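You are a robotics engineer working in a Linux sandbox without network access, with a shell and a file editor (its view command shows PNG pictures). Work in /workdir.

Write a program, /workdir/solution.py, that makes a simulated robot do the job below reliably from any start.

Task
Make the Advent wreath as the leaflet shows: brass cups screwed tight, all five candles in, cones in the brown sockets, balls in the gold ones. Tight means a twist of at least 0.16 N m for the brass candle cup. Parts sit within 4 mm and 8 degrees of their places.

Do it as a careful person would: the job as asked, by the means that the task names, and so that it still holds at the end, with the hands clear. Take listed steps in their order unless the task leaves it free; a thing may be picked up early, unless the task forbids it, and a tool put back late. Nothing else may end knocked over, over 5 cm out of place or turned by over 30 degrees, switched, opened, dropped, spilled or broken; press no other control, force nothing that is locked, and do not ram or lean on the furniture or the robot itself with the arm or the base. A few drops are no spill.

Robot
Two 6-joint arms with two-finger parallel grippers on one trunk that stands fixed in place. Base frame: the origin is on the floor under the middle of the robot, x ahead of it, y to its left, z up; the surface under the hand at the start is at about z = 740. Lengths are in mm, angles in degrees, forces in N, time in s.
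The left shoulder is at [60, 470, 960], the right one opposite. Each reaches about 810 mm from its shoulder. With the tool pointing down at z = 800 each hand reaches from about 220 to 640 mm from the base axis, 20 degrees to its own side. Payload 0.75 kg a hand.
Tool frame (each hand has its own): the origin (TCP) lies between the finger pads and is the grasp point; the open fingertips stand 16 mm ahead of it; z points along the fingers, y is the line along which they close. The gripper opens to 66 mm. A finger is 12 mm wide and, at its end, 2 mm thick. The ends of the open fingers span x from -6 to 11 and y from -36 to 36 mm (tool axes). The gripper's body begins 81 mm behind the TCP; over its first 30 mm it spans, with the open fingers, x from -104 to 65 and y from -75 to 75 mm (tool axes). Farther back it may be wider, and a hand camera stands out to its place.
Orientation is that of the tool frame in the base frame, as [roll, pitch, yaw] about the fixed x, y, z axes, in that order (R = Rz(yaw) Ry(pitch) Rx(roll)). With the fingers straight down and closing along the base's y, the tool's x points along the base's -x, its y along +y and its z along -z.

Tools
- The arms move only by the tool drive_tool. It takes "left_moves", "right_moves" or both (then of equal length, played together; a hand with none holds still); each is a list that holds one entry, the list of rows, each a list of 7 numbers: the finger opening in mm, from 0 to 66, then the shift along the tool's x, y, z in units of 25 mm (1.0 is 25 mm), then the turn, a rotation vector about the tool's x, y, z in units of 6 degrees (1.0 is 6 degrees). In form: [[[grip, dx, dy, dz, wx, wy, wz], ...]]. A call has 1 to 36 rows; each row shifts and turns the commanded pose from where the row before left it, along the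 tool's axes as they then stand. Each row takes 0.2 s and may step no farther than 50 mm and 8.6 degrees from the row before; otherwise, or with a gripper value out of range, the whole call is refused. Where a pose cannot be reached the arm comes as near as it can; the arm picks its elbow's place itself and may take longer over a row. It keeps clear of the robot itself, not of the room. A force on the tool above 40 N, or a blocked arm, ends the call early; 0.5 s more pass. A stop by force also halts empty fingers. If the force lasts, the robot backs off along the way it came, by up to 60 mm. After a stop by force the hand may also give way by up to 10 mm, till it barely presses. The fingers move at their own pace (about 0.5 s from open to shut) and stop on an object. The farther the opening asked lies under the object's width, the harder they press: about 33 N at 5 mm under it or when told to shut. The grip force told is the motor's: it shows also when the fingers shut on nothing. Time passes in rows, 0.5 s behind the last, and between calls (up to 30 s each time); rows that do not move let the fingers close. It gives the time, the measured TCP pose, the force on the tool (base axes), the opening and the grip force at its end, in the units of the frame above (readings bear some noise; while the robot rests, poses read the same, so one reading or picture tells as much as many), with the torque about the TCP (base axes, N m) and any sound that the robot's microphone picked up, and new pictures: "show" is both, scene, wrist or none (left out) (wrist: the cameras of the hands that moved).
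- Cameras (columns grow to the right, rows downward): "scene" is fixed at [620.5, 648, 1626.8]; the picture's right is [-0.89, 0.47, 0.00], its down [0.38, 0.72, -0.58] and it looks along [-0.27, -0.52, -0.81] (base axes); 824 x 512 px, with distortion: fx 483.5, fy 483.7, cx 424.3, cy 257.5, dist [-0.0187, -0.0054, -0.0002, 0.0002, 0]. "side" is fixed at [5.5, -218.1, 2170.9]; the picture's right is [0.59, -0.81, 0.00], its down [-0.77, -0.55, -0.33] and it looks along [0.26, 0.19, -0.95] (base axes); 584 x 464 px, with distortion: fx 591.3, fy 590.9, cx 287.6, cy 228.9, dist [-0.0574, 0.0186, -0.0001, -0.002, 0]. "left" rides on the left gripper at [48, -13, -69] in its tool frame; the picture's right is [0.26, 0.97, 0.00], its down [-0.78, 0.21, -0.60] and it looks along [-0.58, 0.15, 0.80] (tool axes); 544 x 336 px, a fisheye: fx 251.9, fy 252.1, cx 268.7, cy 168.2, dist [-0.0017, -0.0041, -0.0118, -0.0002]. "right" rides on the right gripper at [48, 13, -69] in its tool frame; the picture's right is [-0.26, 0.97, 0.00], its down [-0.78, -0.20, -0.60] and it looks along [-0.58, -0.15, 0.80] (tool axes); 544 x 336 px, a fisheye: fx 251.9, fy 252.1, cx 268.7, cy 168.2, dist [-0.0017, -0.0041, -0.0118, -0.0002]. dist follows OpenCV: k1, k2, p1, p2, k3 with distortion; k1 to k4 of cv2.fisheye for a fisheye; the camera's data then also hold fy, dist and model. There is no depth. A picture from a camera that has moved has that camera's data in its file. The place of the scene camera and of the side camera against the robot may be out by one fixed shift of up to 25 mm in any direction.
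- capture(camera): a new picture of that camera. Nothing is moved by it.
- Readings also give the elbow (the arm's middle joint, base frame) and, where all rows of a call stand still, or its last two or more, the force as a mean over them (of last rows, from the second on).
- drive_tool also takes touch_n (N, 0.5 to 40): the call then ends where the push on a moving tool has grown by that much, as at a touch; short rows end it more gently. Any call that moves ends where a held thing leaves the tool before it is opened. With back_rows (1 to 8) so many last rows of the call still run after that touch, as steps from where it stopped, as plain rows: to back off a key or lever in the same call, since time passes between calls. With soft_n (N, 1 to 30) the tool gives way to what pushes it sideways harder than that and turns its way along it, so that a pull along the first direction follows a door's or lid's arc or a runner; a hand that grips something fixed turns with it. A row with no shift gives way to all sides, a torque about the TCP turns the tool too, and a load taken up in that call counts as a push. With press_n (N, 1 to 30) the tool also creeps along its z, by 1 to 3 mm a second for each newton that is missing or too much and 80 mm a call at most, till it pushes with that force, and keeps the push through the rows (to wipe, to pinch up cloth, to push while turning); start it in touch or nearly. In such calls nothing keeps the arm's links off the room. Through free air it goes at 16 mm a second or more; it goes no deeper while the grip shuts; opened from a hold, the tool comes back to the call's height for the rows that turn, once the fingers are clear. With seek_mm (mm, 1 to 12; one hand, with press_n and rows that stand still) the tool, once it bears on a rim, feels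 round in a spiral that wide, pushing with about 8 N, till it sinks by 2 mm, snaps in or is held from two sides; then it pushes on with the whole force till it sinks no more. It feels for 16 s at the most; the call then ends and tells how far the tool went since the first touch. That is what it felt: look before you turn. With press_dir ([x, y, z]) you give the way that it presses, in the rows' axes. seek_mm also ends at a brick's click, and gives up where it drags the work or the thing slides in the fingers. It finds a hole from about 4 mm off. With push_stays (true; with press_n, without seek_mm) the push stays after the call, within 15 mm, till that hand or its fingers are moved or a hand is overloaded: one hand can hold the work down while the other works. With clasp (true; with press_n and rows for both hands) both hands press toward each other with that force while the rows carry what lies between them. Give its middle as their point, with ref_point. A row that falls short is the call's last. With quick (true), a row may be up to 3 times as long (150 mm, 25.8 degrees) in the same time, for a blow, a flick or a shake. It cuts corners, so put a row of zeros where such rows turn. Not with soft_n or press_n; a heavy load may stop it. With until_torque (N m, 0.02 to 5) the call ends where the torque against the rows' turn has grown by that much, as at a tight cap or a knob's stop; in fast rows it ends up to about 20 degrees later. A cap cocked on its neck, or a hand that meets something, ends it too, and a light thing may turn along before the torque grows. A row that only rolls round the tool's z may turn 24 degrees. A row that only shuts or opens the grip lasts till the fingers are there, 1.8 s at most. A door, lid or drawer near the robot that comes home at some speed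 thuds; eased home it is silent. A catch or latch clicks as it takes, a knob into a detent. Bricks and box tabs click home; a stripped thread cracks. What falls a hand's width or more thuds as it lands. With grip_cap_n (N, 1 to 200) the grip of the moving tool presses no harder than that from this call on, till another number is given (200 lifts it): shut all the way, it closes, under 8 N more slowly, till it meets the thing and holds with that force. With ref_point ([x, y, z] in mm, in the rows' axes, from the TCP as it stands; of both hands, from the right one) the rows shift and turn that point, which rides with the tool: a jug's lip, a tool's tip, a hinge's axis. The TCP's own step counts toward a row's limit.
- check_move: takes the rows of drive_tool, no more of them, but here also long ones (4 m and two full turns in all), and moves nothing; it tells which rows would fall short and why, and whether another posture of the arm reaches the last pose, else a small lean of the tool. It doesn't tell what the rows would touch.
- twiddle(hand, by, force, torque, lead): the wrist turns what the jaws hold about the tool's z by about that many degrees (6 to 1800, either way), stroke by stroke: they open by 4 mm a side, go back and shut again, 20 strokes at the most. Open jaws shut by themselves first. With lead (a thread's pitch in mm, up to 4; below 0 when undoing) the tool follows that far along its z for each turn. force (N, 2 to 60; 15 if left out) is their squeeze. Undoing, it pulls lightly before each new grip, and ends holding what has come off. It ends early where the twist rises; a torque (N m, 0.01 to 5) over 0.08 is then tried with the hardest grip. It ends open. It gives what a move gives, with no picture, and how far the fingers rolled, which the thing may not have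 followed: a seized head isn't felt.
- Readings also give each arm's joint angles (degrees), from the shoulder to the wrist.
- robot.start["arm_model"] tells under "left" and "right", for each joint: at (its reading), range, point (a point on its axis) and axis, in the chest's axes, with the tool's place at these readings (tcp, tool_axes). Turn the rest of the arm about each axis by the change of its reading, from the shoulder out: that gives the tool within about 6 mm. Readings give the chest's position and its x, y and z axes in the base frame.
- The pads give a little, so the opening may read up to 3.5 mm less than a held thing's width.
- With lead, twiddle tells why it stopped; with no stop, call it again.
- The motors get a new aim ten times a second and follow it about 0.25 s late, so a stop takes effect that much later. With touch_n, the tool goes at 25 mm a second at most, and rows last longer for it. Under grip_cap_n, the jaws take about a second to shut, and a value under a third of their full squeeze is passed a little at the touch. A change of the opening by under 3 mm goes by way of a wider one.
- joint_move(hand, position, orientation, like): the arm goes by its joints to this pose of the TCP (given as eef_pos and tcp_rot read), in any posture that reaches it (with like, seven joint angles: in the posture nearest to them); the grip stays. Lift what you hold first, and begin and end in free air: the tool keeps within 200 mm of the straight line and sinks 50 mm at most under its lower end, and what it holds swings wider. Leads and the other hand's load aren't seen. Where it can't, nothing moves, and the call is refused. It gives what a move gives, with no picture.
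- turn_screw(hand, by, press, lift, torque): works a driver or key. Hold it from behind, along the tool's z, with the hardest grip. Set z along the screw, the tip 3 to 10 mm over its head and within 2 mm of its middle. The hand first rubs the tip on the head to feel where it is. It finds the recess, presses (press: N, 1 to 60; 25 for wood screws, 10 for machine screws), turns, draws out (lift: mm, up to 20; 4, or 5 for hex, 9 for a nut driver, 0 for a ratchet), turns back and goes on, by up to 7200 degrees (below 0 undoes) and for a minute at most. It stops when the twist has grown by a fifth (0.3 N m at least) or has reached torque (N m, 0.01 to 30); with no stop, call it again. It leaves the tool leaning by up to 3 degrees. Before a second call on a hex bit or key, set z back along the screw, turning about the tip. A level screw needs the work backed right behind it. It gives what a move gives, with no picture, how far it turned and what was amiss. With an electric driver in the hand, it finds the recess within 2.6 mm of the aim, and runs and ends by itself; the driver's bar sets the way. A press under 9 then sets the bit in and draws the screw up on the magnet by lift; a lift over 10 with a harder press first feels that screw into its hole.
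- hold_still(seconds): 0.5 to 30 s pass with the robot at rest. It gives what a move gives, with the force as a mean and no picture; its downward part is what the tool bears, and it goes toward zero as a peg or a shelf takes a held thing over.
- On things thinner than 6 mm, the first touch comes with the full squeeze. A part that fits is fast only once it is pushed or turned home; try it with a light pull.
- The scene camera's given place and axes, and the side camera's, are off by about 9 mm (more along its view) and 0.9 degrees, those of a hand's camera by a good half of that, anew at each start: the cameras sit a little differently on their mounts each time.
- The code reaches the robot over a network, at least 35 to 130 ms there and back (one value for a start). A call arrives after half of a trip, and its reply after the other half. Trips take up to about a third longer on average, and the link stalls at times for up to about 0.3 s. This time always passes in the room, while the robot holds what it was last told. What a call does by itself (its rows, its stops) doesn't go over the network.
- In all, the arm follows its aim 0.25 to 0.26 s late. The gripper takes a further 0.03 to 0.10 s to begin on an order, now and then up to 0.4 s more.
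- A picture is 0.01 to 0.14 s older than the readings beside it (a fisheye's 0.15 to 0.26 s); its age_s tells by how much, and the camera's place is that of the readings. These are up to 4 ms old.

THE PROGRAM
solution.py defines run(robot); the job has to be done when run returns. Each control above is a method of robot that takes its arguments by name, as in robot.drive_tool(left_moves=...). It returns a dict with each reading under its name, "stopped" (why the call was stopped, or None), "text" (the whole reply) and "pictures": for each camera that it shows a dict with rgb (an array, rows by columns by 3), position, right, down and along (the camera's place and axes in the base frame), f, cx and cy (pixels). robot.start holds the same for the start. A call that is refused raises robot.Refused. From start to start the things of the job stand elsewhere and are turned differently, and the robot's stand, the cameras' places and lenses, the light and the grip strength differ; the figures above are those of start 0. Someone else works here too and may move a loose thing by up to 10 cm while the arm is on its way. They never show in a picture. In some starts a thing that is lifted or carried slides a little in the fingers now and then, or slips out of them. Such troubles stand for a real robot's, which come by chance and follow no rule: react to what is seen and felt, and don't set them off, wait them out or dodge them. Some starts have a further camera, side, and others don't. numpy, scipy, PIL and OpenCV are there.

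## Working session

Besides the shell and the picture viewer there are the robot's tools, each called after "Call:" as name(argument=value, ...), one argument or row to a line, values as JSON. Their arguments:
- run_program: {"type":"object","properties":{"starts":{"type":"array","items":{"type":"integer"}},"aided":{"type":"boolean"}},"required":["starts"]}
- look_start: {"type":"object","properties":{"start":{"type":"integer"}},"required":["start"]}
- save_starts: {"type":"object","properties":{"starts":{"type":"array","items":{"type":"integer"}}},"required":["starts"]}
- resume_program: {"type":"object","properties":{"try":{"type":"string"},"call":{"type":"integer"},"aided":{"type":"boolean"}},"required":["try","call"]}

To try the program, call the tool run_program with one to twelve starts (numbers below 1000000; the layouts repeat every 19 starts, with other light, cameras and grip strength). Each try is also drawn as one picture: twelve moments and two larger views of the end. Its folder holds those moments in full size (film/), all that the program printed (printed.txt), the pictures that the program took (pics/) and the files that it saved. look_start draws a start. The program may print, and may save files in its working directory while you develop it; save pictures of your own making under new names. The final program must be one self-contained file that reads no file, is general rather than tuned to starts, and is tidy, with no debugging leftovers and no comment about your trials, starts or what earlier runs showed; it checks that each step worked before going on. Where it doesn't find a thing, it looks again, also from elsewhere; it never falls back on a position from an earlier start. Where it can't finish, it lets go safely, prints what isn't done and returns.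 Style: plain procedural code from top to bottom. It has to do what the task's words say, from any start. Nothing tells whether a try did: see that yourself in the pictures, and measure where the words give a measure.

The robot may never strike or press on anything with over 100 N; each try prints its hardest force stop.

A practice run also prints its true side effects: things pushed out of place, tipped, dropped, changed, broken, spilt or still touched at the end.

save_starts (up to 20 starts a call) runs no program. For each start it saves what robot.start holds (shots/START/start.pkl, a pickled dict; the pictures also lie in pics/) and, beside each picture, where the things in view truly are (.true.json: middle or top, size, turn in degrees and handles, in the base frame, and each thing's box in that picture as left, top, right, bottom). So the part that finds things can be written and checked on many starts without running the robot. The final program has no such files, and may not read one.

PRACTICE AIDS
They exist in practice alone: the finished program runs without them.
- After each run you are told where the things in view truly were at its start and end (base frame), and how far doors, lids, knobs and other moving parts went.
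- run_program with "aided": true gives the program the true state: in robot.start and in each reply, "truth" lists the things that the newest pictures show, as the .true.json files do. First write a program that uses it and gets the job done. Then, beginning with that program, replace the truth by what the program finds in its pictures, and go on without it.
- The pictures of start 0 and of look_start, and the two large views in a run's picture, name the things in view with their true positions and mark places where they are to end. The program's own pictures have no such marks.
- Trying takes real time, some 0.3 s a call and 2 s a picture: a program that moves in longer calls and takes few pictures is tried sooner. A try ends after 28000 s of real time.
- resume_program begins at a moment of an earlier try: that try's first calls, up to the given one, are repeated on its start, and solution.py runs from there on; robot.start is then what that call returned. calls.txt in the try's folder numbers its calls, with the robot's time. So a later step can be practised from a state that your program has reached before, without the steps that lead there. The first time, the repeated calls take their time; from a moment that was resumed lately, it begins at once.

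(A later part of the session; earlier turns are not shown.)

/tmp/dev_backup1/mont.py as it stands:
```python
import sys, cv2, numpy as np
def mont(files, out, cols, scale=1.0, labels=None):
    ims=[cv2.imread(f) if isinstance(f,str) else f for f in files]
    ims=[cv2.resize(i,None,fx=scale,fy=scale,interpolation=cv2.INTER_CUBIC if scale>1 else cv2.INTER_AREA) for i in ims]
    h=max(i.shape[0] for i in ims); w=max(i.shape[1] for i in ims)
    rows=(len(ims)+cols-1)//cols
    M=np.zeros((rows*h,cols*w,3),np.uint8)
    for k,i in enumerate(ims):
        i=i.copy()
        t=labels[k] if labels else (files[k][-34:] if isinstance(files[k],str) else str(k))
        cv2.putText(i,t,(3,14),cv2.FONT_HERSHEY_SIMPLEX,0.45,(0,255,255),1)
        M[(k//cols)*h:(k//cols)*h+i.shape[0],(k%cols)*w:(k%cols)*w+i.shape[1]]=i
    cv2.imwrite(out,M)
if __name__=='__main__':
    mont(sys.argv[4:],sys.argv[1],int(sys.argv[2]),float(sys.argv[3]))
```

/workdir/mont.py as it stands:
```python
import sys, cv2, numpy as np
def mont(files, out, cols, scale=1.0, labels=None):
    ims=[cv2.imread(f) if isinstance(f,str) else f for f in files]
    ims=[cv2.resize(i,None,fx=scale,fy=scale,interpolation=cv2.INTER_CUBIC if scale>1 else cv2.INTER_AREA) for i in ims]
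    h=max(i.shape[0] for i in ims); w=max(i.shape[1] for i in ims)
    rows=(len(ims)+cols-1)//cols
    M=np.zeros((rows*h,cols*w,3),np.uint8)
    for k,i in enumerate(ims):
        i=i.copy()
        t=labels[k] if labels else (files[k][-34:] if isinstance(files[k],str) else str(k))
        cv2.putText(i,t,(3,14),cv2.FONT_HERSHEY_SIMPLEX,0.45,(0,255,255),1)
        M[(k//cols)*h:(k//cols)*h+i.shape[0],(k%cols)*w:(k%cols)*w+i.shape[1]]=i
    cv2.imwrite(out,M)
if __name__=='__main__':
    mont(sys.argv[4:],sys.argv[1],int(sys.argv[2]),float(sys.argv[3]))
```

Call:
run_program(
  starts=[0,3,1,2,5],
  aided=true,
)

```text
start 0: the program ran to its end; ended at 759 s after 541 calls; force stops 0; side effects: none; picture: runs/014_start0/film.png
truly, at the start (base frame, mm): fir wreath ring middle [392.0, 12.0, 759.0], turned -179.0 degrees; red candle middle [483.0, -238.0, 821.0], turned -89.0 degrees; pine cone pick middle [226.0, 222.0, 775.0], turned 143.0 degrees; gold ball pick middle [571.0, 417.0, 774.0], turned 174.0 degrees; red candle middle [484.0, -294.0, 821.0], turned -89.0 degrees; pine cone pick middle [267.0, 460.0, 775.0], turned 140.0 degrees; gold ball pick middle [470.0, 220.0, 773.0], turned 137.0 degrees; red candle middle [485.0, -350.0, 821.0], turned -89.0 degrees; pine cone pick middle [430.0, 461.0, 775.0], turned 76.0 degrees; gold ball pick middle [491.0, 511.0, 774.0], turned 16.0 degrees; red candle middle [485.0, -406.0, 821.0], turned -89.0 degrees; pine cone pick middle [351.0, 249.0, 775.0], turned -166.0 degrees; gold ball pick middle [586.0, 323.0, 774.0], turned 10.0 degrees; white pillar candle middle [379.0, -416.0, 790.0], turned 177.0 degrees; brass candle cup middle [407.0, -284.0, 758.0], turned 174.0 degrees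; brass candle cup middle [213.0, -312.0, 758.0], turned 160.0 degrees
truly, at the end (base frame, mm): fir wreath ring middle [392.0, 11.0, 759.0], turned 175.0 degrees; red candle middle [483.0, -238.0, 821.0], turned -89.0 degrees; pine cone pick middle [226.0, 222.0, 775.0], turned 143.0 degrees; gold ball pick middle [571.0, 417.0, 774.0], turned 174.0 degrees; red candle middle [484.0, -294.0, 821.0], turned -89.0 degrees; pine cone pick middle [267.0, 460.0, 775.0], turned 140.0 degrees; gold ball pick middle [470.0, 220.0, 773.0], turned 137.0 degrees; red candle middle [484.0, -350.0, 821.0], turned -89.0 degrees; pine cone pick middle [430.0, 461.0, 775.0], turned 76.0 degrees; gold ball pick middle [491.0, 511.0, 774.0], turned 16.0 degrees; red candle middle [530.0, 51.0, 769.0], turned 68.0 degrees; pine cone pick middle [351.0, 249.0, 775.0], turned -166.0 degrees; gold ball pick middle [586.0, 323.0, 774.0], turned 10.0 degrees; white pillar candle middle [379.0, -416.0, 790.0], turned 177.0 degrees; brass candle cup middle [313.0, 104.0, 780.0], turned 79.0 degrees; brass candle cup middle [213.0, -312.0, 758.0], turned 160.0 degrees
Trouble: a cup is not where it was thought to be
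Trouble: a part slipped out of the right hand
Giving up: the candle does not sit right
Not done: pillar candle in the dish (1 missing)
Not done: cones in the brown sockets (4 missing)
Not done: balls in the gold sockets (4 missing)
Not done: red candles in the cups (4 missing)

start 3: the program ran to its end; ended at 718 s after 538 calls; force stops 0; side effects: none; picture: runs/014_start3/film.png
truly, at the start (base frame, mm): fir wreath ring middle [426.0, -67.0, 759.0], turned -91.0 degrees; red candle middle [522.0, -272.0, 821.0], turned -88.0 degrees; pine cone pick middle [656.0, 313.0, 775.0], turned -60.0 degrees; gold ball pick middle [568.0, 160.0, 774.0], turned -44.0 degrees; red candle middle [523.0, -328.0, 821.0], turned -88.0 degrees; pine cone pick middle [464.0, 143.0, 775.0], turned 12.0 degrees; gold ball pick middle [293.0, 160.0, 773.0], turned -133.0 degrees; red candle middle [525.0, -384.0, 821.0], turned -88.0 degrees; pine cone pick middle [296.0, 450.0, 775.0], turned -17.0 degrees; gold ball pick middle [682.0, 238.0, 774.0], turned 5.0 degrees; red candle middle [527.0, -440.0, 821.0], turned -88.0 degrees; pine cone pick middle [578.0, 302.0, 775.0], turned -41.0 degrees; gold ball pick middle [275.0, 385.0, 774.0], turned 180.0 degrees; white pillar candle middle [610.0, -386.0, 790.0], turned 49.0 degrees; brass candle cup middle [347.0, -437.0, 758.0], turned -7.0 degrees; brass candle cup middle [417.0, -362.0, 758.0], turned -137.0 degrees
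truly, at the end (base frame, mm): fir wreath ring middle [426.0, -70.0, 759.0], turned -93.0 degrees; red candle middle [522.0, -272.0, 821.0], turned -88.0 degrees; pine cone pick middle [656.0, 313.0, 775.0], turned -60.0 degrees; gold ball pick middle [568.0, 160.0, 774.0], turned -44.0 degrees; red candle middle [523.0, -328.0, 821.0], turned -88.0 degrees; pine cone pick middle [464.0, 143.0, 775.0], turned 12.0 degrees; gold ball pick middle [293.0, 160.0, 773.0], turned -133.0 degrees; red candle middle [525.0, -384.0, 821.0], turned -88.0 degrees; pine cone pick middle [296.0, 450.0, 775.0], turned -17.0 degrees; gold ball pick middle [682.0, 238.0, 774.0], turned 5.0 degrees; red candle middle [527.0, -440.0, 821.0], turned -88.0 degrees; pine cone pick middle [578.0, 302.0, 775.0], turned -41.0 degrees; gold ball pick middle [275.0, 385.0, 774.0], turned 180.0 degrees; white pillar candle middle [610.0, -386.0, 790.0], turned 49.0 degrees; brass candle cup middle [345.0, 21.0, 780.0], turned 50.0 degrees; brass candle cup middle [336.0, -152.0, 780.0], turned -115.0 degrees
Trouble: a cup is not where it was thought to be
Trouble: the cup did not go into its place
Giving up: the cup did not go into its place
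Not done: brass cups screwed tight (2 missing)
Not done: pillar candle in the dish (1 missing)
Not done: cones in the brown sockets (4 missing)
Not done: balls in the gold sockets (4 missing)
Not done: red candles in the cups (4 missing)

start 1: the program ran to its end; ended at 1450 s after 1375 calls; force stops 0; side effects: none; picture: runs/014_start1/film.png
truly, at the start (base frame, mm): fir wreath ring middle [373.0, -17.0, 759.0], turned -90.0 degrees; red candle middle [514.0, -253.0, 821.0], turned -86.0 degrees; pine cone pick middle [456.0, 272.0, 775.0], turned -110.0 degrees; gold ball pick middle [258.0, 209.0, 774.0], turned -5.0 degrees; red candle middle [517.0, -309.0, 821.0], turned -86.0 degrees; pine cone pick middle [572.0, 395.0, 775.0], turned -78.0 degrees; gold ball pick middle [362.0, 184.0, 773.0], turned 106.0 degrees; red candle middle [521.0, -365.0, 821.0], turned -86.0 degrees; pine cone pick middle [587.0, 319.0, 775.0], turned -31.0 degrees; gold ball pick middle [234.0, 465.0, 774.0], turned 49.0 degrees; red candle middle [524.0, -421.0, 821.0], turned -86.0 degrees; pine cone pick middle [356.0, 427.0, 775.0], turned 16.0 degrees; gold ball pick middle [483.0, 196.0, 774.0], turned -138.0 degrees; white pillar candle middle [389.0, -481.0, 790.0], turned -91.0 degrees; brass candle cup middle [239.0, -235.0, 758.0], turned -5.0 degrees; brass candle cup middle [344.0, -350.0, 758.0], turned -170.0 degrees
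truly, at the end (base frame, mm): fir wreath ring middle [373.0, -17.0, 759.0], turned -90.0 degrees; red candle middle [514.0, -253.0, 821.0], turned -86.0 degrees; pine cone pick middle [407.0, 98.0, 795.0], turned -102.0 degrees; gold ball pick middle [493.0, 13.0, 793.0], turned 44.0 degrees; red candle middle [517.0, -309.0, 821.0], turned -86.0 degrees; pine cone pick middle [338.0, -135.0, 795.0], turned -158.0 degrees; gold ball pick middle [403.0, -133.0, 793.0], turned 43.0 degrees; red candle middle [521.0, -365.0, 821.0], turned -86.0 degrees; pine cone pick middle [491.0, -50.0, 795.0], turned -81.0 degrees; gold ball pick middle [253.0, -50.0, 793.0], turned 174.0 degrees; red candle middle [524.0, -421.0, 821.0], turned -86.0 degrees; pine cone pick middle [258.0, 15.0, 795.0], turned -169.0 degrees; gold ball pick middle [502.0, 104.0, 754.0], turned 157.0 degrees; white pillar candle middle [373.0, -18.0, 801.0], turned -34.0 degrees; brass candle cup middle [239.0, -235.0, 758.0], turned -5.0 degrees; brass candle cup middle [344.0, -350.0, 758.0], turned -170.0 degrees
Trouble: the ball did not go into its place
Giving up: None
Not done: brass cups screwed tight (4 missing)
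Not done: pillar candle in the dish (1 missing)
Not done: balls in the gold sockets (1 missing)
Not done: red candles in the cups (4 missing)

start 2: the program ran to its end; ended at 649 s after 521 calls; force stops 0; side effects: none; picture: runs/014_start2/film.png
truly, at the start (base frame, mm): fir wreath ring middle [426.0, -64.0, 759.0], turned -91.0 degrees; red candle middle [503.0, -277.0, 821.0], turned -85.0 degrees; pine cone pick middle [404.0, 160.0, 775.0], turned -141.0 degrees; gold ball pick middle [427.0, 407.0, 774.0], turned -91.0 degrees; red candle middle [508.0, -333.0, 821.0], turned -85.0 degrees; pine cone pick middle [536.0, 272.0, 775.0], turned -176.0 degrees; gold ball pick middle [571.0, 153.0, 773.0], turned 131.0 degrees; red candle middle [513.0, -389.0, 821.0], turned -85.0 degrees; pine cone pick middle [593.0, 298.0, 775.0], turned 10.0 degrees; gold ball pick middle [304.0, 212.0, 773.0], turned -105.0 degrees; red candle middle [518.0, -445.0, 821.0], turned -85.0 degrees; pine cone pick middle [506.0, 349.0, 775.0], turned 179.0 degrees; gold ball pick middle [491.0, 162.0, 774.0], turned -74.0 degrees; white pillar candle middle [667.0, -452.0, 790.0], turned -30.0 degrees; brass candle cup middle [342.0, -311.0, 758.0], turned -165.0 degrees; brass candle cup middle [356.0, -524.0, 758.0], turned 45.0 degrees
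truly, at the end (base frame, mm): fir wreath ring middle [426.0, -64.0, 759.0], turned -91.0 degrees; red candle middle [503.0, -277.0, 821.0], turned -85.0 degrees; pine cone pick middle [545.0, -95.0, 795.0], turned 161.0 degrees; gold ball pick middle [308.0, -94.0, 793.0], turned -174.0 degrees; red candle middle [508.0, -333.0, 821.0], turned -85.0 degrees; pine cone pick middle [459.0, 53.0, 795.0], turned 174.0 degrees; gold ball pick middle [545.0, -32.0, 793.0], turned 93.0 degrees; red candle middle [513.0, -389.0, 821.0], turned -85.0 degrees; pine cone pick middle [391.0, -181.0, 795.0], turned -84.0 degrees; gold ball pick middle [398.0, 53.0, 793.0], turned 116.0 degrees; red candle middle [518.0, -445.0, 821.0], turned -85.0 degrees; pine cone pick middle [311.0, -30.0, 795.0], turned -151.0 degrees; gold ball pick middle [458.0, -181.0, 793.0], turned -123.0 degrees; white pillar candle middle [427.0, -64.0, 801.0], turned 18.0 degrees; brass candle cup middle [342.0, -311.0, 758.0], turned -165.0 degrees; brass candle cup middle [356.0, -524.0, 758.0], turned 45.0 degrees
Not done: brass cups screwed tight (4 missing)
Not done: red candles in the cups (4 missing)

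start 5: the program ran to its end; ended at 1213 s after 1158 calls; force stops 0; side effects: none; picture: runs/014_start5/film.png
truly, at the start (base frame, mm): fir wreath ring middle [409.0, -99.0, 759.0], turned -93.0 degrees; red candle middle [523.0, -326.0, 821.0], turned -90.0 degrees; pine cone pick middle [522.0, 344.0, 775.0], turned -93.0 degrees; gold ball pick middle [453.0, 329.0, 774.0], turned -2.0 degrees; red candle middle [524.0, -382.0, 821.0], turned -90.0 degrees; pine cone pick middle [380.0, 110.0, 775.0], turned -4.0 degrees; gold ball pick middle [317.0, 132.0, 753.0], turned 64.0 degrees; red candle middle [524.0, -438.0, 821.0], turned -90.0 degrees; pine cone pick middle [339.0, 391.0, 775.0], turned 122.0 degrees; gold ball pick middle [602.0, 152.0, 774.0], turned 135.0 degrees; red candle middle [524.0, -494.0, 821.0], turned -90.0 degrees; pine cone pick middle [328.0, 330.0, 775.0], turned 87.0 degrees; gold ball pick middle [612.0, 261.0, 774.0], turned 6.0 degrees; white pillar candle middle [289.0, -610.0, 790.0], turned 62.0 degrees; brass candle cup middle [314.0, -317.0, 758.0], turned 107.0 degrees; brass candle cup middle [398.0, -604.0, 758.0], turned -92.0 degrees
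truly, at the end (base frame, mm): fir wreath ring middle [404.0, -94.0, 759.0], turned -95.0 degrees; red candle middle [523.0, -326.0, 821.0], turned -90.0 degrees; pine cone pick middle [522.0, 344.0, 775.0], turned -93.0 degrees; gold ball pick middle [525.0, -74.0, 793.0], turned -93.0 degrees; red candle middle [524.0, -382.0, 821.0], turned -90.0 degrees; pine cone pick middle [380.0, 110.0, 775.0], turned -4.0 degrees; gold ball pick middle [317.0, 132.0, 753.0], turned 64.0 degrees; red candle middle [524.0, -438.0, 821.0], turned -90.0 degrees; pine cone pick middle [339.0, 391.0, 775.0], turned 122.0 degrees; gold ball pick middle [575.0, 55.0, 754.0], turned 118.0 degrees; red candle middle [524.0, -494.0, 821.0], turned -90.0 degrees; pine cone pick middle [328.0, 330.0, 775.0], turned 87.0 degrees; gold ball pick middle [521.0, -54.0, 774.0], turned -35.0 degrees; white pillar candle middle [289.0, -610.0, 790.0], turned 62.0 degrees; brass candle cup middle [314.0, -317.0, 758.0], turned 107.0 degrees; brass candle cup middle [398.0, -604.0, 758.0], turned -92.0 degrees
Trouble: a ball is not where it was thought to be
Trouble: a ball is not where it was thought to be
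Giving up: the ball did not go into its place
Not done: brass cups screwed tight (4 missing)
Not done: pillar candle in the dish (1 missing)
Not done: cones in the brown sockets (4 missing)
Not done: balls in the gold sockets (3 missing)
Not done: red candles in the cups (4 missing)
```

```bash
cd /workdir/dev; ./lg 014_start2 ' ring |locate|routes|box|leaflet' 150 | sed -n 1,75p
```

```text
c97 t121 pick right pillar [678.82 -442.99 738.91] None 20
c106 t154 gripped 49.10 24.30
c109 t157 #33 right held pillar [n188 s0.69 p[678.2 -442.5 776.9] sp[0.4 0.2 0.5]] [188, 184] [29.05 0. 78.48] [27.54 -0.06 76.9 ] [-0.33 -0.01 -0.95]
c109 t157 place right pillar 12 True
c112 t162 #34 right held pillar [n203 s0.74 p[424. -59.8 785.6] sp[0.1 0.1 0.1]] [203, 222] [27.54 -0.06 76.9 ] [27.54 -0.06 76.9 ] [-0.33 -0.01 -0.95
c115 t164 #35 right held pillar [n199 s0.73 p[428.6 -61.6 767.6] sp[0.1 0.1 0.1]] [199, 207] [27.54 -0.06 76.9 ] [27.54 -0.06 76.9 ] [-0.33 -0.01 -0.9
c117 t166 lower [-0.23 -0.75 -2.71] [-1.4 -1.9 -0.6] 49.30 
c118 t167 lower [0.52 -0.2 -8.38] [-2.1 -1.3 -0.9] 49.30 
c119 t169 lower [1.48 0.88 -10.41] [-2.9 -2.3 4.6] 49.30 
c120 t170 lower [1.83 1.88 -10.38] [-4.3 -2.9 8.8] 49.30 
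c120 t170 try pillar 0 10.38
c121 t171 push 5 [1.94 1.98 -10.27] [-3.7 -3.2 5.9] 49.30 
c122 t172 push 8 [2. 2.03 -10.35] [-5.6 -6. 7.9] 49.30 
c124 t173 #36 right held pillar [n175 s0.64 p[431.2 -57.4 752. ] sp[0.1 0.1 0.1]] [175, 139] [27.54 -0.06 76.9 ] [27.54 -0.06 76.9 ] [-0.33 -0.01 -0.9
c129 t178 #37 placed pillar [n189 s0.93 p[429.4 -59.6 749.7] sp[0.2 0.2 0.3]] [-0.15 -0.01 -0.29] 0.29 [('fir wr', [426.0, -64.0, 759.0], -91.0, 0, [7
c130 t184 pick left ball [491.12 166.06 740.11] None 20
c137 t194 gripped 34.30 23.40
c140 t196 #40 left held ball [n163 s0.96 p[493.2 167.9 785.4] sp[0.2 0.2 0.2]] [163, 161] [16.44 1.03 48.39] [16.33 1.67 47.97] [-0.32 -0.03 -0.95] 34
c140 t196 place left ball 7 False
c143 t200 #41 left held ball [n101 s0.60 p[308.7 -93.8 811.8] sp[0.1 0.1 0.1]] [101, 120] [16.33 1.67 47.97] [16.33 1.67 47.97] [-0.32 -0.03 -0.95] 34
c146 t203 #42 left held ball [n104 s0.62 p[310.8 -91.1 787.2] sp[0.1 0.1 0.1]] [104, 103] [16.33 1.67 47.97] [16.33 1.67 47.97] [-0.32 -0.03 -0.95] 34
c148 t206 lower [1.1 -1.65 -1.24] [-0.3 1.3 1.3] 34.20 
c149 t208 lower [0.58 -1.94 -4.9 ] [-0.7 3. 1.9] 34.20 
c150 t209 lower [1.88 -1.65 -7.03] [0.7 0.2 1.7] 34.20 
c151 t210 lower [0.66 -1.78 -9.29] [0.3 -0.7 1.8] 34.20 
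c152 t211 lower [0.97 -0.77 -13.76] [-1.4 4. 1.6] 34.20 
c153 t212 lower [0.82 -1.48 -16.75] [-1. 2. 1.8] 34.20 
c154 t214 lower [0.74 -1.65 -19.24] [-0.6 1. 1.7] 34.20 
c155 t215 lower [0.99 -1.79 -19.33] [-0.5 1.8 5. ] 34.20 
c155 t215 try ball 0 19.33
c160 t219 #43 placed ball [n86 s0.90 p[310.8 -88.7 759.1] sp[0.2 0.3 0.4]] [-0.42 2.65 -0.86] 0.41 [('fir wr', [426.0, -64.0, 759.0], -91.0, 0, [740.0
c161 t225 pick right ball [311.2 -91.4 760. ] 7 20
c170 t236 gripped 33.80 24.30
c173 t238 #46 right held ball [n129 s0.77 p[314. -89.8 804. ] sp[0.2 0.2 0.2]] [129, 120] [15.05 -0.24 45.86] [15.7 -2.49 45.77] [-0.34 0.04 -0.94] 33
c173 t238 place right ball 10 True
c176 t241 #47 right held ball [n141 s0.84 p[463.2 -179.8 808.4] sp[0.1 0.1 0.1]] [141, 145] [15.7 -2.49 45.77] [15.7 -2.49 45.77] [-0.34 0.04 -0.94] 3
c179 t244 #48 right held ball [n134 s0.79 p[459.7 -178.3 785.4] sp[0.1 0.1 0.1]] [134, 134] [15.7 -2.49 45.77] [15.7 -2.49 45.77] [-0.34 0.04 -0.94] 3
c184 t249 lower [0.06 -0.42 -2.51] [-2. -1.6 0.3] 33.80 
c185 t250 lower [1.42 0.5 -6.02] [-2.1 -0.3 2. ] 33.80 
c186 t251 lower [1.37 0.84 -10.24] [-0.4 -0.8 1.6] 33.80 
c187 t253 lower [1.1 0.7 -14.47] [-1.9 -1.2 1.6] 33.80 
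c188 t254 lower [1.94 1.4 -18.33] [1. -0.3 2.2] 33.80 
c189 t255 lower [1.63 1.6 -18.94] [-3.8 -3.5 7.3] 33.80 
c189 t255 try ball 0 18.94
c190 t256 push 5 [1.74 1.68 -18.94] [-2.7 -1.8 7.8] 33.80 
c191 t257 push 8 [2.55 1.76 -19.26] [-5.7 -3.5 11.9] 33.80 
c193 t258 #49 right held ball [n102 s0.61 p[463.9 -175.6 758.7] sp[0.1 0.1 0.1]] [102, 97] [15.7 -2.49 45.77] [15.7 -2.49 45.77] [-0.34 0.04 -0.94] 33
c198 t263 #50 placed ball [n85 s0.89 p[463.5 -176. 760.1] sp[0.4 0.2 0.4]] [2.03 1.67 0.09] 0.19 [('fir wr', [426.0, -64.0, 759.0], -91.0, 0, [740.0, 
c199 t268 pick left ball [571.11 160.52 739.7 ] None 40
c206 t277 gripped 33.40 23.50
c209 t280 #53 left held ball [n180 s0.95 p[570.8 165.4 786.3] sp[0.3 0.1 0.1]] [73, 180] SLID [31.71 0.18 40.61] [31.03 6.24 37.47] [-0.62 -0.12 -0.77
c209 t280 place left ball 1 True
c212 t285 #54 left held ball [n160 s0.86 p[544.3 -26.2 803.5] sp[0.1 0.1 0.1]] [160, 161] [31.03 6.24 37.47] [31.03 6.24 37.47] [-0.62 -0.12 -0.77] 33
c215 t287 #55 left held ball [n145 s0.77 p[547. -25.8 785.1] sp[0.1 0.1 0.1]] [145, 148] [31.03 6.24 37.47] [31.03 6.24 37.47] [-0.62 -0.12 -0.77] 33.
c217 t289 lower [0.54 -0.55 1.58] [-0.4 -0.4 0.3] 33.40 
c217 t289 try ball 0 -1.58
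c220 t291 #56 left held ball [n139 s0.74 p[546.2 -25.2 778.5] sp[0.1 0.1 0.1]] [139, 141] [31.03 6.24 37.47] [31.03 6.24 37.47] [-0.62 -0.12 -0.77] 33
c225 t296 lower [-0.52 -0.38 -2.19] [-2.6 2.3 1.8] 33.40 
c226 t297 lower [0.69 -0.94 -5.12] [-1.1 1.8 2. ] 33.40 
c227 t298 lower [0.72 -0.69 -8. ] [1.5 -1.3 1.5] 33.40 
c228 t300 lower [0.72 -0.46 -11.98] [-3.3 2.2 2.2] 33.40 
c229 t301 lower [0.36 -0.32 -16.53] [-4.1 4. 2.5] 33.40 
c230 t302 lower [0.44 -0.78 -18.31] [-2.4 2.4 3. ] 33.40 
c230 t302 try ball 1 18.31
c231 t303 push 5 [0.43 -0.89 -18.41] [-5.1 4.9 4.3] 33.40 
c232 t304 push 8 [1.33 -1.47 -18.52] [-5.9 6.7 7.1] 33.40 
c234 t305 #57 left held ball [n103 s0.54 p[549.2 -29.4 761. ] sp[0.1 0.1 0.1]] [103, 98] [31.03 6.24 37.47] [31.03 6.24 37.47] [-0.62 -0.12 -0.77] 33.
c239 t310 #58 placed ball [n96 s0.86 p[547.9 -27.2 760.1] sp[0.4 0.4 0.3]] [-0.1 0.58 0.08] 2.52 [('fir wr', [426.0, -64.0, 759.0], -91.0, 0, [740.0, 
c239 t310 pick left ball [421.43 408.96 740.32] None 20
c248 t322 gripped 33.90 24.10
c251 t324 #61 left held ball [n168 s0.99 p[427.4 410.9 786.9] sp[0.2 0.1 0.1]] [168, 168] [16.7 -0.15 47.48] [14.52 0.17 47.97] [-0.29 0. -0.96] 33.90
c251 t324 place left ball 7 True
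c254 t329 #62 left held ball [n93 s0.55 p[308.1 -93.3 811.7] sp[0.1 0.1 0.1]] [93, 104] [14.52 0.17 47.97] [14.52 0.17 47.97] [-0.29 0. -0.96] 33.90
c257 t331 #63 left held ball [n108 s0.64 p[311.5 -90.5 788.1] sp[0.1 0.1 0.1]] [108, 103] [14.52 0.17 47.97] [14.52 0.17 47.97] [-0.29 0. -0.96] 33.90
c260 t335 lower [0.83 -1.07 -0.39] [-0.4 3.5 1.1] 33.90 
```

```bash
cd /workdir/dev; ./lg 014_start1 ' ring |locate|routes|box|leaflet|held|lower|push' 130 | cut -d' ' -f1,3- | awk '{printf "%s; ", $0} /placed|TROUBLE/{print ""}' | sed -E 's/c[0-9]+ try (ball|cone|pillar) /t/g; s/\[\(.fir wr[^;]*;//; s/sp\[[^]]*\]//' | cut -c1-330
```

```text
c97 pick right pillar [386.91 -480.97 739. ] None 0; c105 gripped 48.90 28.90; c108 place right pillar 12 True; t0 12.18; c129 #37 placed pillar [n161 s0.75 p[365.3 -20.1 749.2] ] [-3.08 -0.55 -0.78] 2.14  
c130 pick left cone [585.37 320.12 739.93] None 30; c138 gripped 31.30 28.70; c141 place left cone 0 True; t0 16.99; c166 #44 placed cone [n86 s0.85 p[488.4 -49.3 759.8] ] [0.27 -1.2 -0.24] 0.91  
c166 pick left cone [569.44 395.91 740.11] None 30; c174 gripped 30.90 28.80; c177 place left cone 9 True; t0 16.88; c202 #51 placed cone [n80 s0.82 p[339.4 -135.4 760.6] ] [1.06 -1.6 0.57] 0.53  
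c202 pick left cone [452.57 274.13 740.49] None 20; c210 gripped 31.20 28.80; c213 place left cone 3 True; t0 18.09; c235 #58 placed cone [n82 s0.86 p[404. 99.7 761.3] ] [1.74 -1.42 1.34] 0.66  
c235 pick left cone [354.42 427.99 740.31] None 30; c244 gripped 30.60 28.40; c247 place left cone 6 True; t0 1.84; t1 1.55; t2 17.90; c291 #67 placed cone [n77 s0.83 p[253.7 11.8 761.7] ] [0.94 -2.58 1.67] 1.72  
c291 pick left ball [479.88 197.03 739.19] None 40; c299 gripped 32.10 29.20; c302 place left ball 10 True; t0 -2.01; t1 -1.69; t2 -1.56; t3 2.14; t4 3.17; t5 -16.57; t6 -1.48; t7 0.42; t8 0.65; t9 4.22; t10 -11.35; t11 1.28; c398 TROUBLE the ball did not go into its place; 
c444 pick left ball [358.48 183.91 739.82] None 40; c452 gripped 35.50 29.00; c455 place left ball 10 True; t0 4.84; t1 19.17; c488 #104 placed ball [n85 s0.73 p[402.6 -133.1 758.5] ] [2. 1.02 -1.53] 0.26  
c488 pick left ball [255.47 209.42 739.54] None 20; c496 gripped 35.70 28.70; c499 place left ball 1 True; t0 19.62; c523 #111 placed ball [n88 s0.87 p[490.3 13.7 758.2] ] [2.71 -1.22 -1.83] 0.48  
c523 pick left ball [231.22 467.32 740.03] None 20; c534 gripped 34.20 29.50; c537 place left ball 7 True; t0 19.31; c560 #118 placed ball [n80 s0.78 p[250.3 -51.2 759.7] ] [-2.07 -2.56 -0.27] 0.36  
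c560 pick left ball [488.52 12.81 760. ] 1 20; c569 gripped 35.30 29.30; c572 place left ball 4 True; t0 18.71; c596 #125 placed ball [n83 s0.83 p[341.8 102.2 760. ] ] [2.22 1.71 0.02] 0.27  
c596 pick left ball [339.62 100.54 760. ] 4 20; c604 gripped 34.50 28.80; c607 place left ball 1 True; t0 19.65; c631 #132 placed ball [n88 s0.85 p[488.6 14.8 758.4] ] [0.61 0.08 -1.61] 0.59  
c631 pick left ball [488. 14.72 760. ] 1 20; c639 gripped 34.50 29.20; c642 place left ball 4 True; t0 18.78; c666 #139 placed ball [n84 s0.85 p[339.9 98.7 759.6] ] [0.88 -2.06 -0.37] 0.32  
c666 pick left ball [339. 100.76 760. ] 4 20; c674 gripped 34.80 29.00; c677 place left ball 1 True; t0 19.93; c700 #146 placed ball [n87 s0.86 p[491.3 14.1 758.1] ] [3.24 -0.68 -1.9 ] 0.45  
c700 pick left ball [488.06 14.8 760. ] 1 20; c710 gripped 34.30 29.40; c713 place left ball 4 True; t0 18.66; c735 #153 placed ball [n87 s0.88 p[340.9 98.7 759.8] ] [1.93 -2. -0.17] 0.24  
c735 pick left ball [338.96 100.69 760. ] 4 20; c743 gripped 34.60 29.00; c746 place left ball 1 True; t0 4.78; t1 2.15; t2 2.34; t3 3.37; t4 19.01; c803 #164 placed ball [n93 s0.86 p[489.7 11.8 758. ] ] [1.68 -3.1 -2.05] 0.45  
c803 pick left ball [488.02 14.87 760. ] 1 20; c812 gripped 34.30 29.10; c815 place left ball 4 True; t0 18.91; c839 #171 placed ball [n83 s0.86 p[341.7 99.1 759.5] ] [2.12 -1.84 -0.46] 0.42  
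c839 pick left ball [339.6 100.97 760. ] 4 20; c847 gripped 35.20 28.70; c850 place left ball 1 True; t0 3.51; t1 19.05; c883 #179 placed ball [n86 s0.88 p[490.4 13.6 758.2] ] [2.77 -1.6 -1.8 ] 0.51  
c883 pick left ball [487.62 15.24 760. ] 1 20; c892 gripped 35.20 29.40; c895 place left ball 4 True; t0 18.54; c919 #186 placed ball [n90 s0.87 p[340.1 103.8 759.6] ] [0.79 2.92 -0.36] 0.33  
c919 pick left ball [339.35 100.84 760. ] 4 20; c927 gripped 35.00 29.40; c930 place left ball 1 True; t0 8.95; t1 19.28; c965 #194 placed ball [n82 s0.80 p[487.7 15.1 758.7] ] [-0.12 0.21 -1.31] 0.20  
c965 pick left ball [487.84 14.94 760. ] 1 20; c973 gripped 35.00 29.50; c976 place left ball 4 True; t0 19.18; c998 #201 placed ball [n88 s0.87 p[340.9 98.6 759.6] ] [1.83 -2.36 -0.39] 0.33  
c998 pick left ball [339.09 100.93 760. ] 4 20; c1006 gripped 34.90 29.40; c1009 place left ball 1 True; t0 11.05; c1030 #208 placed ball [n86 s0.85 p[490.5 12.6 758.4] ] [2.71 -2.64 -1.6 ] 0.86  
c1030 pick left ball [487.76 15.23 760. ] 1 20; c1039 gripped 34.70 29.00; c1042 place left ball 4 True; t0 18.95; c1066 #215 placed ball [n89 s0.86 p[342.3 98.3 760.1] ] [2.07 -2. 0.09] 0.16  
c1066 pick left ball [340.25 100.3 760. ] 4 20; c1074 gripped 35.60 29.10; c1077 place left ball 1 True; t0 -3.33; t1 4.22; t2 1.36; t3 -0.95; t4 19.50; c1139 #226 placed ball [n83 s0.84 p[489.8 11.9 758.2] ] [2.1 -3.35 -1.79] 0.53  
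c1139 pick left ball [487.68 15.27 760. ] 1 20; c1148 gripped 35.60 29.20; c1151 place left ball 4 True; t0 19.65; c1174 #233 placed ball [n85 s0.83 p[340.3 104.4 759.7] ] [0.8 3.29 -0.26] 0.86  
c1174 pick left ball [339.49 101.1 760. ] 4 20; c1182 gripped 34.40 29.00; c1185 place left ball 1 True; t0 4.99; t1 3.10; t2 10.93; c1226 #242 placed ball [n87 s0.88 p[488.3 14.8 758.2] ] [0.66 -0.59 -1.84] 0.31  
c1226 pick left ball [487.65 15.43 760. ] 1 20; c1234 gripped 34.80 29.30; c1237 place left ball 4 True; t0 18.97; c1259 #249 placed ball [n87 s0.88 p[340.1 98.7 759.7] ] [1.58 -2.63 -0.3 ] 0.27  
c1259 pick left ball [338.52 101.29 760. ] 4 20; c1267 gripped 35.00 29.30; c1270 place left ball 1 True; t0 19.79; c1296 #256 placed ball [n79 s0.82 p[490.5 12.2 758.1] ] [2.72 -3. -1.88] 0.46  
c1296 pick left ball [487.74 15.23 760. ] 1 20; c1305 gripped 35.30 29.10; c1308 place left ball 4 True; t0 18.89; c1330 #263 placed ball [n86 s0.90 p[341.4 99. 759.6] ] [1.89 -2.05 -0.39] 0.12  
c1330 pick left ball [339.55 101. 760. ] 4 20; c1339 gripped 34.60 29.10; c1342 place left ball 1 True; t0 18.74; c1370 #270 placed ball [n87 s0.88 p[491.3 13.9 757.9] ] [3.8 -0.95 -2.06] 0.21  
c1375 END; 
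```

```bash
cd /workdir/dev; ./lg 014_start5 ' ring |locate|routes|box|leaflet|held|lower|push' 130 | cut -d' ' -f1,3- | awk '{printf "%s; ", $0} /placed|TROUBLE/{print ""}' | sed -E 's/c[0-9]+ try (ball|cone|pillar) /t/g; s/\[\(.fir wr[^;]*;//; s/sp\[[^]]*\]//' | cut -c1-430
```

```text
c97 pick left ball [609.46 261.14 740.14] None 20; c104 gripped 33.80 26.90; c107 place left ball 7 False; t0 1.33; t1 1.23; t2 1.22; t3 1.31; t4 1.36; t5 14.76; c160 #41 placed ball [n101 s0.87 p[283.9 -121.3 759.6] ] [-1.32 2.58 -0.39] 0.34  
c161 pick right ball [285.19 -123.9 760. ] 7 20; c170 gripped 33.80 26.80; c173 place right ball 10 True; t0 18.56; c196 #48 placed ball [n92 s0.90 p[431.3 -220.6 760.7] ] [0.64 -2.96 0.68] 0.93  
c197 pick left ball [599.13 151.93 740.08] None 40; c200 TROUBLE a ball is not where it was thought to be; 
c242 pick right ball [561.22 -485.21 741.6 ] None 60; c245 TROUBLE a ball is not where it was thought to be; 
c287 pick left ball [450.01 328.46 740.16] None 40; c296 gripped 34.30 27.00; c299 place left ball 1 True; t0 4.83; t1 4.09; t2 3.76; t3 19.25; c348 #84 placed ball [n119 s0.92 p[525.9 -75.5 759. ] ] [2.49 -2.38 -1.04] 0.36  
c349 pick right ball [430.07 -218.24 760. ] 10 20; c359 gripped 33.70 26.90; c362 place right ball 7 True; t0 19.73; c386 #91 placed ball [n94 s0.92 p[284.1 -130.8 758.1] ] [-0.57 -3. -1.9 ] 0.24  
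c387 pick left ball [284.7 -127.77 760. ] 7 20; c396 gripped 34.10 26.40; c399 place left ball 4 True; t0 4.15; t1 18.69; c434 #99 placed ball [n95 s0.85 p[381.4 17.9 759.4] ] [2.62 -2.8 -0.59] 0.41  
c434 pick left ball [378.79 20.72 760. ] 4 20; c443 gripped 33.80 27.00; c446 place left ball 7 True; t0 19.32; c470 #106 placed ball [n100 s0.89 p[283.7 -124.7 759.9] ] [1.44 -2.21 -0.08] 0.15  
c470 pick left ball [282.3 -122.45 760. ] 7 20; c478 gripped 34.60 26.40; c481 place left ball 4 True; t0 18.70; c506 #113 placed ball [n95 s0.81 p[378.2 23.5 760. ] ] [-0.25 0.52 -0.02] 0.52  
c506 pick left ball [378.47 23.01 760. ] 4 20; c515 gripped 36.00 26.60; c518 place left ball 7 True; t0 -1.49; t1 18.90; c548 #121 placed ball [n105 s0.91 p[281.5 -123.2 759.8] ] [0.3 -3.44 -0.22] 0.24  
c548 pick left ball [281.2 -119.8 760. ] 7 20; c557 gripped 35.90 26.90; c560 place left ball 4 True; t0 0.53; t1 -4.26; t2 3.86; t3 -0.42; t4 3.95; t5 18.27; c633 #133 placed ball [n86 s0.86 p[380.9 22.7 759.7] ] [2.43 -1.05 -0.26] 0.43  
c633 pick left ball [378.49 23.74 760. ] 4 20; c642 gripped 35.90 27.00; c645 place left ball 7 True; t0 4.89; t1 0.72; t2 3.80; t3 18.99; c697 #143 placed ball [n90 s0.90 p[284.3 -118.6 759.6] ] [3.12 1.09 -0.35] 0.05  
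c697 pick left ball [281.23 -119.72 760. ] 7 20; c706 gripped 35.30 27.00; c709 place left ball 4 True; t0 1.17; t1 18.76; c741 #151 placed ball [n87 s0.85 p[380. 21.3 759.7] ] [1.61 -2.94 -0.31] 0.54  
c741 pick left ball [378.36 24.24 760. ] 4 20; c749 gripped 35.70 27.00; c752 place left ball 7 True; t0 17.60; c779 #158 placed ball [n93 s0.90 p[281.3 -121.6 759.7] ] [0.77 -3.39 -0.29] 0.37  
c779 pick left ball [280.48 -118.25 760. ] 7 20; c790 gripped 35.50 27.30; c793 place left ball 4 True; t0 18.48; c817 #165 placed ball [n88 s0.88 p[381.1 22.6 759.7] ] [2.35 -2.54 -0.34] 0.29  
c817 pick left ball [378.73 25.18 760. ] 4 20; c826 gripped 35.80 27.30; c829 place left ball 7 True; t0 2.62; t1 14.57; c861 #173 placed ball [n95 s0.90 p[281.4 -120.3 759.6] ] [1.06 -3.11 -0.38] 0.58  
c861 pick left ball [280.37 -117.15 760. ] 7 20; c870 gripped 35.50 26.80; c873 place left ball 4 True; t0 -2.23; t1 1.23; t2 -0.09; t3 1.64; t4 18.49; c935 #184 placed ball [n90 s0.90 p[380.7 23.4 759.6] ] [2.26 -1.48 -0.37] 0.16  
c935 pick left ball [378.46 24.91 760. ] 4 20; c943 gripped 35.90 27.10; c946 place left ball 7 True; t0 -2.48; t1 5.72; t2 10.47; t3 12.75; c994 #194 placed ball [n86 s0.86 p[280. -117.2 759.8] ] [-0.09 -0.15 -0.24] 0.51  
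c994 pick left ball [280.12 -117.06 760. ] 7 20; c1002 gripped 34.60 27.00; c1005 place left ball 4 True; t0 18.49; c1030 #201 placed ball [n89 s0.84 p[380.6 24. 759.6] ] [2.52 -1.22 -0.35] 0.55  
c1030 pick left ball [378.07 25.27 760. ] 4 20; c1038 gripped 35.30 26.80; c1041 place left ball 7 True; t0 0.20; t1 6.36; t2 3.80; t3 0.73; t4 1.20; t5 3.02; t6 -4.27; t7 3.56; t8 4.12; t9 -2.73; t10 2.85; t11 -0.42; c1158 END; 
```

```bash
cd /workdir/dev; ./lg 014_start1 ' ring |routes|box|leaflet' 200 | awk '/^c29[1-9] |^c3[0-5][0-9] /' | sed -E 's/sp\[[^]]*\]//' | cut -c1-170; cat dv.py
```

```text
c291 t351 #67 placed cone [n77 s0.83 p[253.7 11.8 761.7] ] [0.94 -2.58 1.67] 1.72 [('fir wr', [373.0, -17.0, 759.0], -90.0, 0, [740.0, 778.0]), ('pine c', [257.0, 14.0, 7
c291 t351 pick left ball [479.88 197.03 739.19] None 40
c294 t360 #68 left locate ball [n145 s0.87 p[480.8 196.9 738.5] ] [479.88 197.03 739.19] [-0. -0. 1.]
c297 t363 #69 left locate ball [n216 s0.87 p[480.1 196.7 738.4] ] [480.79 196.9 738.55] [-0. -0. 1.]
c299 t365 gripped 32.10 29.20
c302 t368 #70 left held ball [n172 s0.91 p[478.2 181.6 790.5] ] [11, 172] SLID [31.38 -0.96 38.86] [29.36 -13.99 30.88] [-0.62 0.3 -0.73] 32.10
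c302 t368 place left ball 10 True
c305 t373 #71 left held ball [n171 s0.90 p[398.3 -135.2 810.3] ] [171, 170] [29.36 -13.99 30.88] [29.36 -13.99 30.88] [-0.62 0.3 -0.73] 32.10
c308 t375 #72 left held ball [n150 s0.78 p[400.8 -132.4 785.6] ] [150, 152] [29.36 -13.99 30.88] [29.36 -13.99 30.88] [-0.62 0.3 -0.73] 32.10
c310 t377 lower [0.38 -1. 2.01] [-3.9 9. 5. ] 32.10 
c310 t377 try ball 0 -2.01
c313 t379 #73 left held ball [n162 s0.85 p[399.1 -132.6 779.6] ] [162, 156] [29.36 -13.99 30.88] [29.36 -13.99 30.88] [-0.62 0.3 -0.73] 32.10
c315 t381 lower [0.15 -2.87 1.69] [-0.4 0.3 2.7] 32.10 
c315 t381 try ball 1 -1.69
c318 t383 #74 left held ball [n156 s0.82 p[399.4 -132.9 779.6] ] [156, 156] [29.36 -13.99 30.88] [29.36 -13.99 30.88] [-0.62 0.3 -0.73] 32.10
c319 t384 lower [-0.17 -2.46 1.56] [-2.8 8.8 3.9] 32.10 
c319 t384 try ball 2 -1.56
c322 t386 #75 left held ball [n149 s0.78 p[399.8 -132. 780.6] ] [149, 145] [29.36 -13.99 30.88] [29.36 -13.99 30.88] [-0.62 0.3 -0.73] 32.10
c325 t389 lower [0.67 -2.31 -0.59] [1.3 -3.7 2.6] 32.10 
c326 t391 lower [1.36 -1.77 -2.14] [-2.8 5.8 3.2] 32.10 
c326 t391 try ball 3 2.14
c329 t393 #76 left held ball [n151 s0.79 p[400.9 -134.9 782.2] ] [151, 150] [29.36 -13.99 30.88] [29.36 -13.99 30.88] [-0.62 0.3 -0.73] 32.10
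c334 t397 lower [-0.18 -0.8 -1.54] [-4.4 10.9 1.8] 32.10 
c335 t398 lower [0.82 -2.22 -3.17] [-2.1 8.3 3.2] 32.10 
c335 t398 try ball 4 3.17
c338 t400 #77 left held ball [n151 s0.79 p[401.6 -135.3 779.3] ] [151, 153] [29.36 -13.99 30.88] [29.36 -13.99 30.88] [-0.62 0.3 -0.73] 32.10
c343 t405 lower [1.94 -5.49 16.57] [-3.2 6.2 3.9] 32.10 
c343 t405 try ball 5 -16.57
c347 t408 #78 left held ball [n172 s0.89 p[400.6 -132.5 802.3] ] [172, 169] [29.36 -13.99 30.88] [29.36 -13.99 30.88] [-0.62 0.3 -0.73] 32.10
c350 t411 #79 left held ball [n150 s0.78 p[401.3 -133.1 788.4] ] [150, 158] [29.36 -13.99 30.88] [29.36 -13.99 30.88] [-0.62 0.3 -0.73] 32.10
c353 t414 lower [0.42 -1.68 1.21] [-3.1 3.5 1.6] 32.10 
c354 t415 lower [1.47 -2.3 1.48] [-4.3 8.8 5. ] 32.10 
c354 t415 try ball 6 -1.48
c357 t417 #80 left held ball [n156 s0.82 p[400.5 -133.1 779.9] ] [156, 153] [29.36 -13.99 30.88] [29.36 -13.99 30.88] [-0.62 0.3 -0.73] 32.10
import sys,pickle,cv2,numpy as np,glob
import core; from core import *
from mont import mont
def rundir(r): return sorted(glob.glob(f'/workdir/runs/{r}*'))[0]
def getview(run,i,state=True):
    v=pickle.load(open(f'{rundir(run)}/dbg/{i:03d}.pkl','rb'))
    rgb=cv2.imdecode(v['png'],1)
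    if state: ARM.update(v['ARM']); WORLD.update(v['WORLD'])
    v['image']=rgb.astype(np.float32); v['maps']=colour_maps(rgb,v['ARM'][v['hand']]['wood'])
    return place_camera(v) if state else v
def overlay(v,fits=(),s=2,mask=False,pts=None):
    im=cv2.resize(v['image'].astype(np.uint8)[:,:,::-1],None,fx=s,fy=s,interpolation=cv2.INTER_CUBIC)
    im=np.ascontiguousarray((255*(im/255.)**.7).astype(np.uint8))
    if mask:
        cs,_=cv2.findContours(cv2.resize(v['free'],None,fx=s,fy=s,interpolation=cv2.INTER_NEAREST),cv2.RETR_LIST,cv2.CHAIN_APPROX_NONE); cv2.drawContours(im,cs,-1,(255,0,255),1)
    for F in fits:
        for p,g in zip(F['uv'],F['good']): cv2.circle(im,tuple(int(x) for x in np.round((p+.5)*s-.5)),1,(255,255,0) if g else (0,0,255),-1)
    if pts is not None:
        for p in project(v,pts): cv2.circle(im,tuple(int(x) for x in np.round((p+.5)*s-.5)),1,(0,255,0),-1)
    return im
if __name__=='__main__':
    run,cols,s=sys.argv[1],int(sys.argv[2]),float(sys.argv[3]); ims=[];lab=[]
    for a in sys.argv[4:]:
        v=getview(run,int(a.rstrip('mr'))); ims.append(overlay(v,() if a.endswith('r') else v['fits'],s,a.endswith('m'))); lab.append(a+' '+v['text'][:30])
    mont(ims,'/workdir/v/m1.png',cols,1,lab)
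```

```bash
cd /workdir/dev; python3 dv.py 014_start1 3 1.2 68 69 70 71 72r 77r
```

```text
(no output)
```

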